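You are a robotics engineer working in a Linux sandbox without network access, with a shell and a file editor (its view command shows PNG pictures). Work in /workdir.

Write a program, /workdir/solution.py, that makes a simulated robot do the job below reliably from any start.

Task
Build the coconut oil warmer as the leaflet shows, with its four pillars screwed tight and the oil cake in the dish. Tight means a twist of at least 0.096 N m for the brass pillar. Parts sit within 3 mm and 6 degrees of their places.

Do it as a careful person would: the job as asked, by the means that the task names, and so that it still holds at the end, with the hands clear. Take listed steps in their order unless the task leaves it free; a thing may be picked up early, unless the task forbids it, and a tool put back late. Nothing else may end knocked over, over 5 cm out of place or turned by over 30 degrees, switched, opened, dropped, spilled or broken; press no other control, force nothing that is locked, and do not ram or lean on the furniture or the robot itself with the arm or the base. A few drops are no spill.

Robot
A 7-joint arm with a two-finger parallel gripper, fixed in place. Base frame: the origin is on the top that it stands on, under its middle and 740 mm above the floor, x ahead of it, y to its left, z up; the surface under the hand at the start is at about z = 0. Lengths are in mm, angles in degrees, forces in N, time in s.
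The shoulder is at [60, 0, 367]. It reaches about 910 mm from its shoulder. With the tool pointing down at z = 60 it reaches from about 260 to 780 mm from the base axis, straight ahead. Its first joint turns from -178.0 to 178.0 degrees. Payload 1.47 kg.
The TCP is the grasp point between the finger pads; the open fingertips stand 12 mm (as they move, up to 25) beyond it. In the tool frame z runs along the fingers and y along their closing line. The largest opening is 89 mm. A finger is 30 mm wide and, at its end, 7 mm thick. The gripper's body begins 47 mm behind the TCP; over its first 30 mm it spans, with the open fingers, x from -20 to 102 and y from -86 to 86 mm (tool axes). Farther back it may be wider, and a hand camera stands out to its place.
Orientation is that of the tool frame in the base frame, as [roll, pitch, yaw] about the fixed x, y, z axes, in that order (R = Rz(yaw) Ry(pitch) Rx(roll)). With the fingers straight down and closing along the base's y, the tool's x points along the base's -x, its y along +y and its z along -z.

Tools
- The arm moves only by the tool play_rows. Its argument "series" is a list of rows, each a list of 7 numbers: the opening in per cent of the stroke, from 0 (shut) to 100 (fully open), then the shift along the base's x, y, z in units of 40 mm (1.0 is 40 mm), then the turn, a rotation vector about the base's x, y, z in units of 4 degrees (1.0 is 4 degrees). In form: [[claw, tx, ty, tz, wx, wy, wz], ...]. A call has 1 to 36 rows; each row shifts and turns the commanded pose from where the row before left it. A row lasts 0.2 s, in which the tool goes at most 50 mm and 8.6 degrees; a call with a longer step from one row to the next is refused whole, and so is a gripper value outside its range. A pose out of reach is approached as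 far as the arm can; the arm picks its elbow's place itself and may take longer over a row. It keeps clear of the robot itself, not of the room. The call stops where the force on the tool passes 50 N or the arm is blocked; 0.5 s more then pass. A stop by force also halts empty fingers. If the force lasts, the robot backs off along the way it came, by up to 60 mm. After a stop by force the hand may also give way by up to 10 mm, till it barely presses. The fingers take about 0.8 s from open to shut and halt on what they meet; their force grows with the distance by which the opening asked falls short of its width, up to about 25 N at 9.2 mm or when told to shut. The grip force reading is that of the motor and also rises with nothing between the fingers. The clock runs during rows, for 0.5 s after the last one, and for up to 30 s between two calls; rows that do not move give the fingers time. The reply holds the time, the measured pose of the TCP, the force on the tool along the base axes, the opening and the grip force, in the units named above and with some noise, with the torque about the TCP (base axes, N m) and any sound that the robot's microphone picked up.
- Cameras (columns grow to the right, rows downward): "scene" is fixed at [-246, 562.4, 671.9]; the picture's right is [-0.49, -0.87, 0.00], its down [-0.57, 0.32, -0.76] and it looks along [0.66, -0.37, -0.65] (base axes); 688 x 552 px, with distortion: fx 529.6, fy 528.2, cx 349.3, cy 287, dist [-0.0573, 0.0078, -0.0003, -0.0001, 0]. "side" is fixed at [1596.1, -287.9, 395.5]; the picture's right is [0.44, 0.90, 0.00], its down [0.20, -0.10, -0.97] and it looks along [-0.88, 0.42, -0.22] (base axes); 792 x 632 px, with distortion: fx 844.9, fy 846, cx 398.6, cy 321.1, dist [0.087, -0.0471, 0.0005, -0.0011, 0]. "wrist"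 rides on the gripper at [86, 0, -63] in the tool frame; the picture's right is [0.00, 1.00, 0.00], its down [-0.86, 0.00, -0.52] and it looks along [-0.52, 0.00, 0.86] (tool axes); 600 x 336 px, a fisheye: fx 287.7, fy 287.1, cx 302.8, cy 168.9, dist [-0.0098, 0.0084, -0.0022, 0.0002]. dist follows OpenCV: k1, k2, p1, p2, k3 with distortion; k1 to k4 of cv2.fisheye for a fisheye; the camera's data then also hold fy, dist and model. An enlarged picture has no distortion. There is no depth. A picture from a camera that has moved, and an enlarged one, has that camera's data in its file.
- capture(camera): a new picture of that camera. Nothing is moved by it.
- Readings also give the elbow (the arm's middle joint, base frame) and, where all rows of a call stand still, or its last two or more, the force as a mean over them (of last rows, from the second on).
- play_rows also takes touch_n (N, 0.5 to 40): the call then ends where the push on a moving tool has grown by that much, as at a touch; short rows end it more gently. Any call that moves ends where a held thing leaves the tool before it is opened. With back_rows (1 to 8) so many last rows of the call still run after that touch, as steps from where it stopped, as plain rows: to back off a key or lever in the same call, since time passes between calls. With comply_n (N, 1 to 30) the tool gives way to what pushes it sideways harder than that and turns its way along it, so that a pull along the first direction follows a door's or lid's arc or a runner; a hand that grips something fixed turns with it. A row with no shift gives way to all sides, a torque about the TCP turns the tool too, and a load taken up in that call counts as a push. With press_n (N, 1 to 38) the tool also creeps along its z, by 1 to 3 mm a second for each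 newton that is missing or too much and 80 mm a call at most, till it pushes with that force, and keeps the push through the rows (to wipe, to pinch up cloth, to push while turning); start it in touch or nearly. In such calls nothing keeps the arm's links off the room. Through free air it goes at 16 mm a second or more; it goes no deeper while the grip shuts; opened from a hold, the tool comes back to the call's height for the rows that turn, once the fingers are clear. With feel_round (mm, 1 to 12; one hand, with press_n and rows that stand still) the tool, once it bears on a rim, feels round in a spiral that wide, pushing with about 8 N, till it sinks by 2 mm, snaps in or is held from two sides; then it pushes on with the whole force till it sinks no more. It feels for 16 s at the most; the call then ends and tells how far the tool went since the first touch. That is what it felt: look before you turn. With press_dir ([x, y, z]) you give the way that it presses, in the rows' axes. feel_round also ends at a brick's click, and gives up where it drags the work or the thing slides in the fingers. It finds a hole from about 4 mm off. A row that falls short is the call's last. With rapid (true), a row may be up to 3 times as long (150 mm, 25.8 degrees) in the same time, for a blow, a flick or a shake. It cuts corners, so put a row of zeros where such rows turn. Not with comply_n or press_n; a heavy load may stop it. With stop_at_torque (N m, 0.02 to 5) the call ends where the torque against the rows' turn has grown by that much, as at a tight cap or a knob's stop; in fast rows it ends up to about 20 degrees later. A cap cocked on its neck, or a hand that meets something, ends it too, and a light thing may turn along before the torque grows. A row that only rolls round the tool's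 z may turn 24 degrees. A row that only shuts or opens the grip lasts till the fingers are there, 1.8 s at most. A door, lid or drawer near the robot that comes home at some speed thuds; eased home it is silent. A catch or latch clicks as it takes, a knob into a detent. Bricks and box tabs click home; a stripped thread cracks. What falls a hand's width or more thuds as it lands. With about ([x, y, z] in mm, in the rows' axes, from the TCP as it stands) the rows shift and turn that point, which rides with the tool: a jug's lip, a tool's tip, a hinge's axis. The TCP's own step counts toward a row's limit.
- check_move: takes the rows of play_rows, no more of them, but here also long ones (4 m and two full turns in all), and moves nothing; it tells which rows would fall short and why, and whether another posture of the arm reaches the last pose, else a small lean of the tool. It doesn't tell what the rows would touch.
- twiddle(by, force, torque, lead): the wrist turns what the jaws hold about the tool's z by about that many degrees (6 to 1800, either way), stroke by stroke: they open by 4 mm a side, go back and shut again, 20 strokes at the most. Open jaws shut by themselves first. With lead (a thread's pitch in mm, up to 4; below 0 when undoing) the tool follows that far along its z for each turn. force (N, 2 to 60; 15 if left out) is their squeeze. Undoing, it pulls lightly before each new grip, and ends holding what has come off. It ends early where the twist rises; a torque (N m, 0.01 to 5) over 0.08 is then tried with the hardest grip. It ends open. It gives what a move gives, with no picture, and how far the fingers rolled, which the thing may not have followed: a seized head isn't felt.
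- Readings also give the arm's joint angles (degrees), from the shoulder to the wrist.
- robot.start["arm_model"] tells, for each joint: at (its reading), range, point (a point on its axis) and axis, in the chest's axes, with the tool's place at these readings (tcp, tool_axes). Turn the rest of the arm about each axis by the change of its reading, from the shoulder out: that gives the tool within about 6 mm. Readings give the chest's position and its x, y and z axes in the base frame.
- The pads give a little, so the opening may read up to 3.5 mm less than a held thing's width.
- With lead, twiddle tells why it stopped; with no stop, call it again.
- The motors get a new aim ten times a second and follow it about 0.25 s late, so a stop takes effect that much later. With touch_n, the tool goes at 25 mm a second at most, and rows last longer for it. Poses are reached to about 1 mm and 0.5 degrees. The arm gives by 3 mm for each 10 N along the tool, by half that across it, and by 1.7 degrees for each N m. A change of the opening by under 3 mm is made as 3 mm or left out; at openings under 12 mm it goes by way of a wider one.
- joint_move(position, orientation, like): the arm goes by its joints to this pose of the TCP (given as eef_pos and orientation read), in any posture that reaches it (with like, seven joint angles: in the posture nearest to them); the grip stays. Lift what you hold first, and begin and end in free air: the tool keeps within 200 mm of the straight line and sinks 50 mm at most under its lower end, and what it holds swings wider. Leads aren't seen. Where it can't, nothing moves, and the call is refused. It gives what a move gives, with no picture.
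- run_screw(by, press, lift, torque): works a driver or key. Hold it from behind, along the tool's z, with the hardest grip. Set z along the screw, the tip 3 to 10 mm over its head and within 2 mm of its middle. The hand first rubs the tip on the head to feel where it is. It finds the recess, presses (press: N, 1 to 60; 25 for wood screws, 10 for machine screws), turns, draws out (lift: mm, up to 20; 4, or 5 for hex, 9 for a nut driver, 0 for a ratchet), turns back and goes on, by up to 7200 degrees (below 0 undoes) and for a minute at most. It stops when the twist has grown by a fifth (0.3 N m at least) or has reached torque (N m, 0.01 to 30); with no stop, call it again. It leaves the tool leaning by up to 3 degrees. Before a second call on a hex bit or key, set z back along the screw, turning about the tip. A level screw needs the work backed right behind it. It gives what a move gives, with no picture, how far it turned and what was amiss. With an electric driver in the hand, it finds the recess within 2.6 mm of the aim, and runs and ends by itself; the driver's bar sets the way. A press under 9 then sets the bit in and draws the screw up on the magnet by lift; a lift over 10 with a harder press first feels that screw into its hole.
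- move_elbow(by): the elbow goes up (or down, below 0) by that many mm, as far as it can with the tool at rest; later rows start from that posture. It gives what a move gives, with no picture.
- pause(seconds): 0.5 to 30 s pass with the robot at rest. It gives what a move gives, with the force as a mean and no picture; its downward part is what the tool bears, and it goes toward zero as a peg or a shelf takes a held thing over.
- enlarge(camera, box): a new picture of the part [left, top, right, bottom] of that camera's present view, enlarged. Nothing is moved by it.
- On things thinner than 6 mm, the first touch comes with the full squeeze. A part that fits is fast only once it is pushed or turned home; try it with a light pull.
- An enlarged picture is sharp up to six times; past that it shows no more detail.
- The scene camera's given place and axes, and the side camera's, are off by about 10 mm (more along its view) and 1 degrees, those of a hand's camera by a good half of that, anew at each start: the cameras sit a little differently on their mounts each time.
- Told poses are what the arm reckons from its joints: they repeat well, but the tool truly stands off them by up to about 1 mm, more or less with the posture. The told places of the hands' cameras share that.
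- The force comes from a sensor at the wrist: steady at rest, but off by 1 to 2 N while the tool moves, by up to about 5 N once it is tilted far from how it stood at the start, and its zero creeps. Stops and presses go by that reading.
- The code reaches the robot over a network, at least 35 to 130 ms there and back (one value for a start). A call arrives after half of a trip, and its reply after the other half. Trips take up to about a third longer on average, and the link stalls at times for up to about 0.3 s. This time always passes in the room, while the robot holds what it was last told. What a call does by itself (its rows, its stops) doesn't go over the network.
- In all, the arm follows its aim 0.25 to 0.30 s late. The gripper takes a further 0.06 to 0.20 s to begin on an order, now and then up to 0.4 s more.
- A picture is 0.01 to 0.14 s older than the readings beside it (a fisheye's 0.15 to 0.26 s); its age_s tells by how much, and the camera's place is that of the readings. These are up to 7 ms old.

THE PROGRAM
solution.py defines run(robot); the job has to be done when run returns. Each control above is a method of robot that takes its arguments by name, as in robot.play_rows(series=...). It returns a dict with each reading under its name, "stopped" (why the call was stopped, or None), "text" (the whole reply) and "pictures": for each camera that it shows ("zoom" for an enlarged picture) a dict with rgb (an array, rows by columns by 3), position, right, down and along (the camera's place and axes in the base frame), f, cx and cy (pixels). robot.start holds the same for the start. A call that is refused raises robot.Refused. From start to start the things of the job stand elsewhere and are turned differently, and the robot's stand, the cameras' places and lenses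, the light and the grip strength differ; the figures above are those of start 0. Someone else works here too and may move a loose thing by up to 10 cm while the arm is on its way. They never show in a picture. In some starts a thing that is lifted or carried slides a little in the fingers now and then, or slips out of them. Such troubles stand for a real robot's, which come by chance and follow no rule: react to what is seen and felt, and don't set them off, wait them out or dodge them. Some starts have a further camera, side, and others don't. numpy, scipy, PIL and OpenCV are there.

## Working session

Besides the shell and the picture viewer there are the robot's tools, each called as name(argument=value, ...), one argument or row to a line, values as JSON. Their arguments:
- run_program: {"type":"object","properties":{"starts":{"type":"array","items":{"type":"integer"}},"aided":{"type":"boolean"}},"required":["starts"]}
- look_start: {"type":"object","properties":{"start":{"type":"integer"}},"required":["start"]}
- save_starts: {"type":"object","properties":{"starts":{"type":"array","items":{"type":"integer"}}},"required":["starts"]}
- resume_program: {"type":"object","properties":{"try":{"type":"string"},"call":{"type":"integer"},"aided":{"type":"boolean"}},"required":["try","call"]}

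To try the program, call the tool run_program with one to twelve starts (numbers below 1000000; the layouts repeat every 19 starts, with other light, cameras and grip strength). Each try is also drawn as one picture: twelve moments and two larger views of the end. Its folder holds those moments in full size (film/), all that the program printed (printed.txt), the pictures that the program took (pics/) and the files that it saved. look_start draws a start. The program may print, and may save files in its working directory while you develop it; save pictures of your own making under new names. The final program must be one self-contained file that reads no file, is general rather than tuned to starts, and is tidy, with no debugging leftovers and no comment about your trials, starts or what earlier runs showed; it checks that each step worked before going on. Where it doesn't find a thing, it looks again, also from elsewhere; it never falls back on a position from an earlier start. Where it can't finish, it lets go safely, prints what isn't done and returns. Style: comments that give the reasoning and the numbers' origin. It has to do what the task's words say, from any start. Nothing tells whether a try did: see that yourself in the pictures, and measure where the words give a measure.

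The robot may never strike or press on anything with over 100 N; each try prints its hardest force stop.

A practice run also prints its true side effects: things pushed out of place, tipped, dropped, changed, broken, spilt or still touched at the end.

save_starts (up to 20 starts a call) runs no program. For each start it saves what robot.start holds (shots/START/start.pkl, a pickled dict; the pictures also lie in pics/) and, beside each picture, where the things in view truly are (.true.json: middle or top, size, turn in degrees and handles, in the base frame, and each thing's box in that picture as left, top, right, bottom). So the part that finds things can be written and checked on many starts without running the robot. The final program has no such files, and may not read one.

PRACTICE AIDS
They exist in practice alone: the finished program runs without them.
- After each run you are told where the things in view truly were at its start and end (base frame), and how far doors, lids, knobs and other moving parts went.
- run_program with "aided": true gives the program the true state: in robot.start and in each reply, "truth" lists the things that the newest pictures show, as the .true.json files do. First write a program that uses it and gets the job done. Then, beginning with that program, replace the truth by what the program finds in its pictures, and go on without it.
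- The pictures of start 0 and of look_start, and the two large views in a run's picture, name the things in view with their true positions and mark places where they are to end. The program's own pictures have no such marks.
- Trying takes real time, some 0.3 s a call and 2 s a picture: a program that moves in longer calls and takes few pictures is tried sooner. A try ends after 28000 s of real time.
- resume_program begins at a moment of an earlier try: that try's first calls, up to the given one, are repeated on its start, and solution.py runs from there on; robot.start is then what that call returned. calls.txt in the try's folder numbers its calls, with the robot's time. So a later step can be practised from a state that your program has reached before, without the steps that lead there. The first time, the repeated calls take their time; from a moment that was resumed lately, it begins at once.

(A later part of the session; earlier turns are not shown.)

run_program(
  starts=[14,19,42,24,25,36,21,35,22],
)

```text
start 14: the program ran to its end; ended at 1295 s after 915 calls; force stops 0; side effects: none; picture: runs/025_start14/film.png
truly, at the start (base frame, mm): slate base middle [429.0, 196.0, 23.0], turned -45.0 degrees; candle cup middle [355.0, 407.0, 7.0], turned -32.0 degrees; tealight middle [280.0, 459.0, 9.0], turned -124.0 degrees; glass chimney middle [115.0, 425.0, 28.0], turned 47.0 degrees; top plate middle [219.0, 187.0, 16.0], turned 178.0 degrees; teal dish middle [654.0, 78.0, 21.0], turned -126.0 degrees; coconut oil cake middle [590.0, 426.0, 9.0], turned -1.0 degrees; teal lid middle [49.0, 289.0, 15.0], turned 150.0 degrees; round brush middle [676.0, 206.0, 69.0], turned -180.0 degrees; oil dipper middle [620.0,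 206.0, 63.0], turned -180.0 degrees; brass pillar middle [732.0, 262.0, 50.0], turned -180.0 degrees; brass pillar middle [676.0, 262.0, 50.0], turned -180.0 degrees; brass pillar middle [620.0, 262.0, 50.0], turned -180.0 degrees; brass pillar middle [732.0, 206.0, 50.0], turned -180.0 degrees; plate rest middle [219.0, 187.0, 6.0], turned 178.0 degrees
truly, at the end (base frame, mm): slate base middle [429.0, 195.0, 23.0], turned -45.0 degrees; candle cup middle [355.0, 407.0, 7.0], turned -32.0 degrees; tealight middle [280.0, 459.0, 9.0], turned -124.0 degrees; glass chimney middle [115.0, 425.0, 28.0], turned 47.0 degrees; top plate middle [219.0, 187.0, 16.0], turned 178.0 degrees; teal dish middle [654.0, 78.0, 21.0], turned -126.0 degrees; coconut oil cake middle [603.0, 436.0, 9.0], turned -5.0 degrees; teal lid middle [49.0, 289.0, 15.0], turned 150.0 degrees; round brush middle [676.0, 206.0, 69.0], turned -180.0 degrees; oil dipper middle [620.0, 206.0, 63.0], turned -180.0 degrees; brass pillar middle [474.0, 215.0, 65.0], turned 175.0 degrees; brass pillar middle [409.0, 150.0, 65.0], turned 157.0 degrees; brass pillar middle [344.0, 215.0, 65.0], turned 152.0 degrees; brass pillar middle [496.0, 475.0, 9.0], turned 57.0 degrees; parts block middle [676.0, 234.0, 11.0], turned -180.0 degrees; plate rest middle [219.0, 187.0, 6.0], turned 178.0 degrees
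566 try_travel  15: the held thing left the tool; the c
1117 pick pillar the fingers closed to 0.0 mm on the pill
1186 pick pillar the fingers closed to 0.0 mm on the pill
1270 advance pillar there is no way to put the pillar down
1273 advance pillar there is no way to put the pillar down
1277 advance pillar there is no way to put the pillar down
1280 advance pillar there is no way to put the pillar down
Stopped, because there is no way to put the pillar down. Not done: pillar, cup, tealight, chimney, plate, dish, cake, lid, dipper, brush
sim 1294.5 real 1875 elbow [ 91. 315.   3.  39.]

start 19: the program ran to its end; ended at 1188 s after 657 calls; force stops 0; side effects: none; picture: runs/025_start19/film.png
truly, at the start (base frame, mm): slate base middle [425.0, 219.0, 23.0], turned -92.0 degrees; candle cup middle [275.0, 182.0, 7.0], turned 93.0 degrees; tealight middle [553.0, 68.0, 9.0], turned 138.0 degrees; glass chimney middle [842.0, 289.0, 28.0], turned 140.0 degrees; top plate middle [632.0, 302.0, 16.0], turned 3.0 degrees; teal dish middle [268.0, -6.0, 21.0], turned 129.0 degrees; coconut oil cake middle [43.0, 372.0, 9.0], turned -141.0 degrees; teal lid middle [707.0, 434.0, 15.0], turned -36.0 degrees; round brush middle [180.0, 341.0, 69.0], turned 19.0 degrees; oil dipper middle [233.0, 359.0, 63.0], turned 19.0 degrees; brass pillar middle [144.0, 270.0, 50.0], turned 19.0 degrees; brass pillar middle [197.0, 288.0, 50.0], turned 19.0 degrees; brass pillar middle [251.0, 306.0, 50.0], turned 19.0 degrees; brass pillar middle [127.0, 323.0, 50.0], turned 19.0 degrees; leaflet middle [336.0, 528.0, 133.0], turned 2.0 degrees; plate rest middle [632.0, 302.0, 6.0], turned 3.0 degrees
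truly, at the end (base frame, mm): slate base middle [424.0, 219.0, 23.0], turned -92.0 degrees; candle cup middle [425.0, 247.0, 27.0], turned 61.0 degrees; tealight middle [424.0, 247.0, 35.0], turned 136.0 degrees; glass chimney middle [425.0, 248.0, 48.0], turned 132.0 degrees; top plate middle [425.0, 248.0, 102.0], turned -92.0 degrees; teal dish middle [424.0, 248.0, 117.0], turned 167.0 degrees; coconut oil cake middle [424.0, 249.0, 119.0], turned 176.0 degrees; teal lid middle [423.0, 248.0, 147.0], turned -29.0 degrees; round brush middle [455.0, 138.0, 84.0], turned -23.0 degrees; oil dipper middle [387.0, 141.0, 78.0], turned -21.0 degrees; brass pillar middle [470.0, 199.0, 65.0], turned -42.0 degrees; brass pillar middle [378.0, 203.0, 65.0], turned -38.0 degrees; brass pillar middle [381.0, 295.0, 65.0], turned -22.0 degrees; brass pillar middle [473.0, 291.0, 65.0], turned 0.0 degrees; plate rest middle [633.0, 302.0, 6.0], turned 4.0 degrees
898 pick plate  6: the held thing left the tool; the co
sim 1186.8 real 1564 elbow [ 98. 536.   7.  39.]

start 42: the program ran to its end; ended at 1164 s after 628 calls; force stops 0; side effects: none; picture: runs/025_start42/film.png
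truly, at the start (base frame, mm): slate base middle [432.0, 81.0, 23.0], turned -80.0 degrees; candle cup middle [405.0, 306.0, 7.0], turned -114.0 degrees; tealight middle [659.0, 28.0, 9.0], turned 88.0 degrees; glass chimney middle [750.0, 264.0, 28.0], turned -159.0 degrees; top plate middle [568.0, 313.0, 16.0], turned 13.0 degrees; teal dish middle [214.0, 327.0, 21.0], turned -124.0 degrees; coconut oil cake middle [87.0, 342.0, 9.0], turned -113.0 degrees; teal lid middle [646.0, 184.0, 15.0], turned -94.0 degrees; round brush middle [242.0, 203.0, 69.0], turned -7.0 degrees; oil dipper middle [297.0, 196.0, 63.0], turned -7.0 degrees; brass pillar middle [179.0, 154.0, 50.0], turned -7.0 degrees; brass pillar middle [235.0, 147.0, 50.0], turned -7.0 degrees; brass pillar middle [290.0, 140.0, 50.0], turned -7.0 degrees; brass pillar middle [186.0, 209.0, 50.0], turned -7.0 degrees
truly, at the end (base frame, mm): slate base middle [432.0, 81.0, 23.0], turned -80.0 degrees; candle cup middle [426.0, 107.0, 27.0], turned -134.0 degrees; tealight middle [427.0, 108.0, 35.0], turned 107.0 degrees; glass chimney middle [427.0, 108.0, 48.0], turned -159.0 degrees; top plate middle [426.0, 109.0, 102.0], turned 11.0 degrees; teal dish middle [426.0, 109.0, 117.0], turned -163.0 degrees; coconut oil cake middle [427.0, 108.0, 119.0], turned 174.0 degrees; teal lid middle [426.0, 109.0, 147.0], turned -94.0 degrees; round brush middle [478.0, 8.0, 84.0], turned -60.0 degrees; oil dipper middle [413.0, -4.0, 78.0], turned -49.0 degrees; brass pillar middle [480.0, 71.0, 65.0], turned 160.0 degrees; brass pillar middle [389.0, 55.0, 65.0], turned -56.0 degrees; brass pillar middle [373.0, 145.0, 65.0], turned -55.0 degrees; brass pillar middle [464.0, 162.0, 65.0],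 turned -19.0 degrees
sim 1163.2 real 1588 elbow [113. 642.   9.  41.]

start 24: the program ran to its end; ended at 1207 s after 655 calls; force stops 0; side effects: none; picture: runs/025_start24/film.png
truly, at the start (base frame, mm): slate base middle [515.0, 311.0, 23.0], turned -92.0 degrees; candle cup middle [543.0, 102.0, 7.0], turned 104.0 degrees; tealight middle [870.0, 24.0, 9.0], turned -137.0 degrees; glass chimney middle [661.0, 303.0, 28.0], turned -162.0 degrees; top plate middle [807.0, 292.0, 16.0], turned 24.0 degrees; teal dish middle [204.0, -13.0, 21.0], turned -13.0 degrees; coconut oil cake middle [303.0, 359.0, 9.0], turned -167.0 degrees; teal lid middle [697.0, 51.0, 15.0], turned -69.0 degrees; round brush middle [292.0, 233.0, 69.0], turned -4.0 degrees; oil dipper middle [348.0, 229.0, 63.0], turned -4.0 degrees; brass pillar middle [232.0, 181.0, 50.0], turned -4.0 degrees; brass pillar middle [288.0, 177.0, 50.0], turned -4.0 degrees; brass pillar middle [344.0, 173.0, 50.0], turned -4.0 degrees; brass pillar middle [236.0, 237.0, 50.0], turned -4.0 degrees; parts block middle [290.0, 205.0, 11.0], turned -4.0 degrees; leaflet middle [446.0, 594.0, 133.0], turned 1.0 degrees
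truly, at the end (base frame, mm): slate base middle [513.0, 310.0, 23.0], turned -92.0 degrees; candle cup middle [514.0, 338.0, 27.0], turned 102.0 degrees; tealight middle [514.0, 338.0, 35.0], turned -99.0 degrees; glass chimney middle [513.0, 338.0, 48.0], turned 175.0 degrees; top plate middle [514.0, 337.0, 102.0], turned 178.0 degrees; teal dish middle [513.0, 337.0, 117.0], turned 7.0 degrees; coconut oil cake middle [512.0, 337.0, 119.0], turned 174.0 degrees; teal lid middle [513.0, 337.0, 147.0], turned -31.0 degrees; round brush middle [545.0, 229.0, 84.0], turned -22.0 degrees; oil dipper middle [477.0, 231.0, 78.0], turned -13.0 degrees; brass pillar middle [559.0, 291.0, 65.0], turned -37.0 degrees; brass pillar middle [467.0, 294.0, 65.0], turned -26.0 degrees; brass pillar middle [470.0, 385.0, 65.0], turned -20.0 degrees; brass pillar middle [562.0, 383.0, 65.0], turned 0.0 degrees
945 pick dish  8: the held thing left the tool; the co
sim 1206.4 real 1695 elbow [ 86. 577.  12.  38.]

start 25: the program ran to its end; ended at 1173 s after 640 calls; force stops 0; side effects: none; picture: runs/025_start25/film.png
truly, at the start (base frame, mm): slate base middle [517.0, -164.0, 23.0], turned 128.0 degrees; candle cup middle [504.0, 162.0, 7.0], turned 117.0 degrees; tealight middle [798.0, -178.0, 9.0], turned -150.0 degrees; glass chimney middle [883.0, -72.0, 28.0], turned -165.0 degrees; top plate middle [678.0, 59.0, 16.0], turned -18.0 degrees; teal dish middle [183.0, 29.0, 21.0], turned -9.0 degrees; coconut oil cake middle [45.0, -176.0, 9.0], turned -145.0 degrees; teal lid middle [828.0, 94.0, 15.0], turned 15.0 degrees; round brush middle [371.0, 125.0, 69.0], turned -28.0 degrees; oil dipper middle [420.0, 98.0, 63.0], turned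 -28.0 degrees; brass pillar middle [295.0, 102.0, 50.0], turned -28.0 degrees; brass pillar middle [344.0, 75.0, 50.0], turned -28.0 degrees; brass pillar middle [394.0, 49.0, 50.0], turned -28.0 degrees; brass pillar middle [321.0, 151.0, 50.0], turned -28.0 degrees; leaflet middle [401.0, 311.0, 133.0], turned 2.0 degrees; parts block middle [358.0, 100.0, 11.0], turned -28.0 degrees
truly, at the end (base frame, mm): slate base middle [517.0, -164.0, 23.0], turned 128.0 degrees; candle cup middle [535.0, -186.0, 27.0], turned 55.0 degrees; tealight middle [535.0, -186.0, 35.0], turned -1.0 degrees; glass chimney middle [534.0, -187.0, 48.0], turned -167.0 degrees; top plate middle [533.0, -186.0, 102.0], turned -52.0 degrees; teal dish middle [533.0, -185.0, 117.0], turned -42.0 degrees; coconut oil cake middle [533.0, -184.0, 119.0], turned -76.0 degrees; teal lid middle [534.0, -184.0, 147.0], turned -16.0 degrees; round brush middle [440.0, -122.0, 84.0], turned -71.0 degrees; oil dipper middle [493.0, -80.0, 78.0], turned -56.0 degrees; brass pillar middle [469.0, -178.0, 65.0], turned -89.0 degrees; brass pillar middle [541.0, -121.0, 65.0], turned -77.0 degrees; brass pillar middle [598.0, -194.0, 65.0], turned -86.0 degrees; brass pillar middle [526.0, -251.0, 65.0], turned -71.0 degrees
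sim 1172.5 real 1614 elbow [129. 410.  16.  45.]

start 36: the program ran to its end; ended at 1133 s after 585 calls; force stops 0; side effects: none; picture: runs/025_start36/film.png
truly, at the start (base frame, mm): slate base middle [388.0, -167.0, 23.0], turned -154.0 degrees; candle cup middle [631.0, -111.0, 7.0], turned -44.0 degrees; tealight middle [466.0, 11.0, 9.0], turned 24.0 degrees; glass chimney middle [326.0, 256.0, 28.0], turned -151.0 degrees; top plate middle [220.0, 31.0, 16.0], turned 145.0 degrees; teal dish middle [713.0, -284.0, 21.0], turned -110.0 degrees; coconut oil cake middle [812.0, -183.0, 9.0], turned 114.0 degrees; teal lid middle [368.0, 81.0, 15.0], turned -168.0 degrees; round brush middle [520.0, -376.0, 69.0], turned 149.0 degrees; oil dipper middle [473.0, -347.0, 63.0], turned 149.0 degrees; brass pillar middle [597.0, -357.0, 50.0], turned 149.0 degrees; brass pillar middle [550.0, -328.0, 50.0], turned 149.0 degrees; brass pillar middle [502.0, -299.0, 50.0], turned 149.0 degrees; brass pillar middle [568.0, -405.0, 50.0], turned 149.0 degrees; leaflet middle [261.0, -421.0, 133.0], turned 126.0 degrees; parts block middle [535.0, -352.0, 11.0], turned 149.0 degrees
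truly, at the end (base frame, mm): slate base middle [388.0, -166.0, 23.0], turned -154.0 degrees; candle cup middle [413.0, -153.0, 27.0], turned -88.0 degrees; tealight middle [413.0, -153.0, 35.0], turned 31.0 degrees; glass chimney middle [413.0, -154.0, 48.0], turned 115.0 degrees; top plate middle [412.0, -154.0, 102.0], turned 116.0 degrees; teal dish middle [413.0, -153.0, 117.0], turned -115.0 degrees; coconut oil cake middle [412.0, -153.0, 119.0], turned 97.0 degrees; teal lid middle [413.0, -152.0, 147.0], turned 158.0 degrees; round brush middle [330.0, -232.0, 84.0], turned 146.0 degrees; oil dipper middle [300.0, -171.0, 78.0], turned 161.0 degrees; brass pillar middle [392.0, -215.0, 65.0], turned 166.0 degrees; brass pillar middle [351.0, -133.0, 65.0], turned 112.0 degrees; brass pillar middle [434.0, -92.0, 65.0], turned -123.0 degrees; brass pillar middle [474.0, -175.0, 65.0], turned 174.0 degrees; leaflet middle [261.0, -421.0, 133.0], turned 126.0 degrees; parts block middle [535.0, -352.0, 11.0], turned 149.0 degrees
sim 1132.0 real 1585 elbow [120. 206.   2.  43.]

start 21: the program ran to its end; ended at 1206 s after 641 calls; force stops 0; side effects: none; picture: runs/025_start21/film.png
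truly, at the start (base frame, mm): slate base middle [433.0, 284.0, 23.0], turned 73.0 degrees; candle cup middle [283.0, 296.0, 7.0], turned 178.0 degrees; tealight middle [437.0, 77.0, 9.0], turned -176.0 degrees; glass chimney middle [47.0, 314.0, 28.0], turned -177.0 degrees; top plate middle [220.0, 59.0, 16.0], turned -179.0 degrees; teal dish middle [845.0, 174.0, 21.0], turned -46.0 degrees; coconut oil cake middle [690.0, 6.0, 9.0], turned 54.0 degrees; teal lid middle [178.0, 281.0, 15.0], turned -149.0 degrees; round brush middle [666.0, 211.0, 69.0], turned 159.0 degrees; oil dipper middle [613.0, 231.0, 63.0], turned 159.0 degrees; brass pillar middle [738.0, 244.0, 50.0], turned 159.0 degrees; brass pillar middle [686.0, 264.0, 50.0], turned 159.0 degrees; brass pillar middle [633.0, 284.0, 50.0], turned 159.0 degrees; brass pillar middle [718.0, 191.0, 50.0], turned 159.0 degrees
truly, at the end (base frame, mm): slate base middle [433.0, 283.0, 23.0], turned 73.0 degrees; candle cup middle [425.0, 256.0, 27.0], turned -168.0 degrees; tealight middle [426.0, 256.0, 35.0], turned -118.0 degrees; glass chimney middle [425.0, 256.0, 48.0], turned 156.0 degrees; top plate middle [425.0, 255.0, 102.0], turned -106.0 degrees; teal dish middle [426.0, 255.0, 117.0], turned -21.0 degrees; coconut oil cake middle [425.0, 256.0, 119.0], turned 88.0 degrees; teal lid middle [426.0, 255.0, 147.0], turned 169.0 degrees; round brush middle [423.0, 369.0, 84.0], turned -177.0 degrees; oil dipper middle [488.0, 349.0, 78.0], turned -177.0 degrees; brass pillar middle [394.0, 313.0, 65.0], turned -176.0 degrees; brass pillar middle [482.0, 287.0, 65.0], turned 165.0 degrees; brass pillar middle [456.0, 199.0, 65.0], turned 139.0 degrees; brass pillar middle [368.0, 225.0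, 65.0], turned 174.0 degrees
1043 pick lid the fingers closed to 0.0 mm on the lid
sim 1204.7 real 1649 elbow [ 78. 235.   1.  54.]

start 35: the program ran to its end; ended at 1280 s after 740 calls; force stops 0; side effects: none; picture: runs/025_start35/film.png
truly, at the start (base frame, mm): slate base middle [511.0, 126.0, 23.0], turned 95.0 degrees; candle cup middle [337.0, 188.0, 7.0], turned 116.0 degrees; tealight middle [528.0, -45.0, 9.0], turned -83.0 degrees; glass chimney middle [204.0, 271.0, 28.0], turned -70.0 degrees; top plate middle [326.0, -23.0, 16.0], turned 158.0 degrees; teal dish middle [775.0, -108.0, 21.0], turned -15.0 degrees; coconut oil cake middle [629.0, 334.0, 9.0], turned 159.0 degrees; teal lid middle [173.0, -66.0, 15.0], turned 170.0 degrees; round brush middle [714.0, 103.0, 69.0], turned 180.0 degrees; oil dipper middle [658.0, 103.0, 63.0], turned 180.0 degrees; brass pillar middle [770.0, 158.0, 50.0], turned 180.0 degrees; brass pillar middle [714.0, 159.0, 50.0], turned 180.0 degrees; brass pillar middle [658.0, 159.0, 50.0], turned 180.0 degrees; brass pillar middle [770.0, 102.0, 50.0], turned 180.0 degrees; plate rest middle [326.0, -23.0, 6.0], turned 158.0 degrees
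truly, at the end (base frame, mm): slate base middle [510.0, 126.0, 23.0], turned 95.0 degrees; candle cup middle [513.0, 98.0, 27.0], turned 129.0 degrees; tealight middle [513.0, 98.0, 35.0], turned -62.0 degrees; glass chimney middle [513.0, 98.0, 48.0], turned -115.0 degrees; top plate middle [513.0, 98.0, 102.0], turned -175.0 degrees; teal dish middle [513.0, 98.0, 117.0], turned 10.0 degrees; coconut oil cake middle [512.0, 98.0, 119.0], turned 151.0 degrees; teal lid middle [513.0, 98.0, 147.0], turned -156.0 degrees; round brush middle [470.0, 202.0, 84.0], turned -165.0 degrees; oil dipper middle [537.0, 208.0, 78.0], turned -165.0 degrees; brass pillar middle [463.0, 140.0, 65.0], turned 162.0 degrees; brass pillar middle [555.0, 148.0, 65.0], turned 145.0 degrees; brass pillar middle [562.0, 56.0, 65.0], turned 121.0 degrees; brass pillar middle [471.0, 48.0, 65.0], turned 170.0 degrees
412 try_travel  5: the held thing left the tool; the co
614 try_travel  10: the held thing left the tool; the c
801 pick cup  8: the held thing left the tool; the co
828 pick cup  7: the held thing left the tool; the co
sim 1279.4 real 1777 elbow [ 96. 355.   0.  36.]

start 22: the program ran to its end; ended at 1133 s after 607 calls; force stops 0; side effects: none; picture: runs/025_start22/film.png
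truly, at the start (base frame, mm): slate base middle [422.0, 105.0, 23.0], turned -173.0 degrees; candle cup middle [443.0, 367.0, 7.0], turned 109.0 degrees; tealight middle [221.0, 248.0, 9.0], turned -178.0 degrees; glass chimney middle [296.0, 322.0, 28.0], turned 160.0 degrees; top plate middle [210.0, 136.0, 16.0], turned -172.0 degrees; teal dish middle [688.0, 119.0, 21.0], turned 81.0 degrees; coconut oil cake middle [831.0, 177.0, 9.0], turned -130.0 degrees; teal lid middle [192.0, -4.0, 15.0], turned -151.0 degrees; round brush middle [595.0, 265.0, 69.0], turned -161.0 degrees; oil dipper middle [542.0, 247.0, 63.0], turned -161.0 degrees; brass pillar middle [630.0, 337.0, 50.0], turned -161.0 degrees; brass pillar middle [577.0, 318.0, 50.0], turned -161.0 degrees; brass pillar middle [524.0, 300.0, 50.0], turned -161.0 degrees; brass pillar middle [648.0, 284.0, 50.0], turned -161.0 degrees; plate rest middle [210.0, 136.0, 6.0], turned -172.0 degrees; leaflet middle [492.0, -167.0, 133.0], turned 168.0 degrees
truly, at the end (base frame, mm): slate base middle [422.0, 104.0, 23.0], turned -173.0 degrees; candle cup middle [450.0, 106.0, 27.0], turned 86.0 degrees; tealight middle [449.0, 107.0, 35.0], turned 141.0 degrees; glass chimney middle [450.0, 107.0, 48.0], turned 126.0 degrees; top plate middle [449.0, 108.0, 102.0], turned 97.0 degrees; teal dish middle [449.0, 108.0, 117.0], turned 88.0 degrees; coconut oil cake middle [449.0, 108.0, 119.0], turned -121.0 degrees; teal lid middle [449.0, 108.0, 147.0], turned -135.0 degrees; round brush middle [345.0, 61.0, 84.0], turned -173.0 degrees; oil dipper middle [338.0, 129.0, 78.0], turned -164.0 degrees; brass pillar middle [409.0, 56.0, 65.0], turned 167.0 degrees; brass pillar middle [398.0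, 148.0, 65.0], turned 156.0 degrees; brass pillar middle [490.0, 158.0, 65.0], turned 130.0 degrees; brass pillar middle [500.0, 67.0, 65.0], turned 176.0 degrees; leaflet middle [492.0, -167.0, 133.0], turned 168.0 degrees
sim 1132.2 real 1530 elbow [ 93. 201.   1.  39.]
```

```bash
cd /workdir; ls; ls runs | tail -20; ls runs/025_start14; wc -l runs/025_start14/log.txt; cat dev/mk.sh
```

```text
dev
kin0.py
pics
runs
shots
solution.py
start0
v
022_start4
022_start8
023_start12
023_start13
023_start18
023_start23
023_start27
023_start3
023_start5
023_start9
024_start13
025_start14
025_start19
025_start21
025_start22
025_start24
025_start25
025_start35
025_start36
025_start42
calls.txt
film
film.png
fits.pkl
log.txt
pics
printed.txt
solution.py
states.pkl
273 runs/025_start14/log.txt
cd /workdir/dev; cat p1.py p2.py p3.py p4.py p5.py > final.py; if [ "$1" = final ]; then cp final.py ../solution.py; else cat final.py tail.py $1 > ../solution.py; fi; python3 -c "exec(open('final.py').read())"
```

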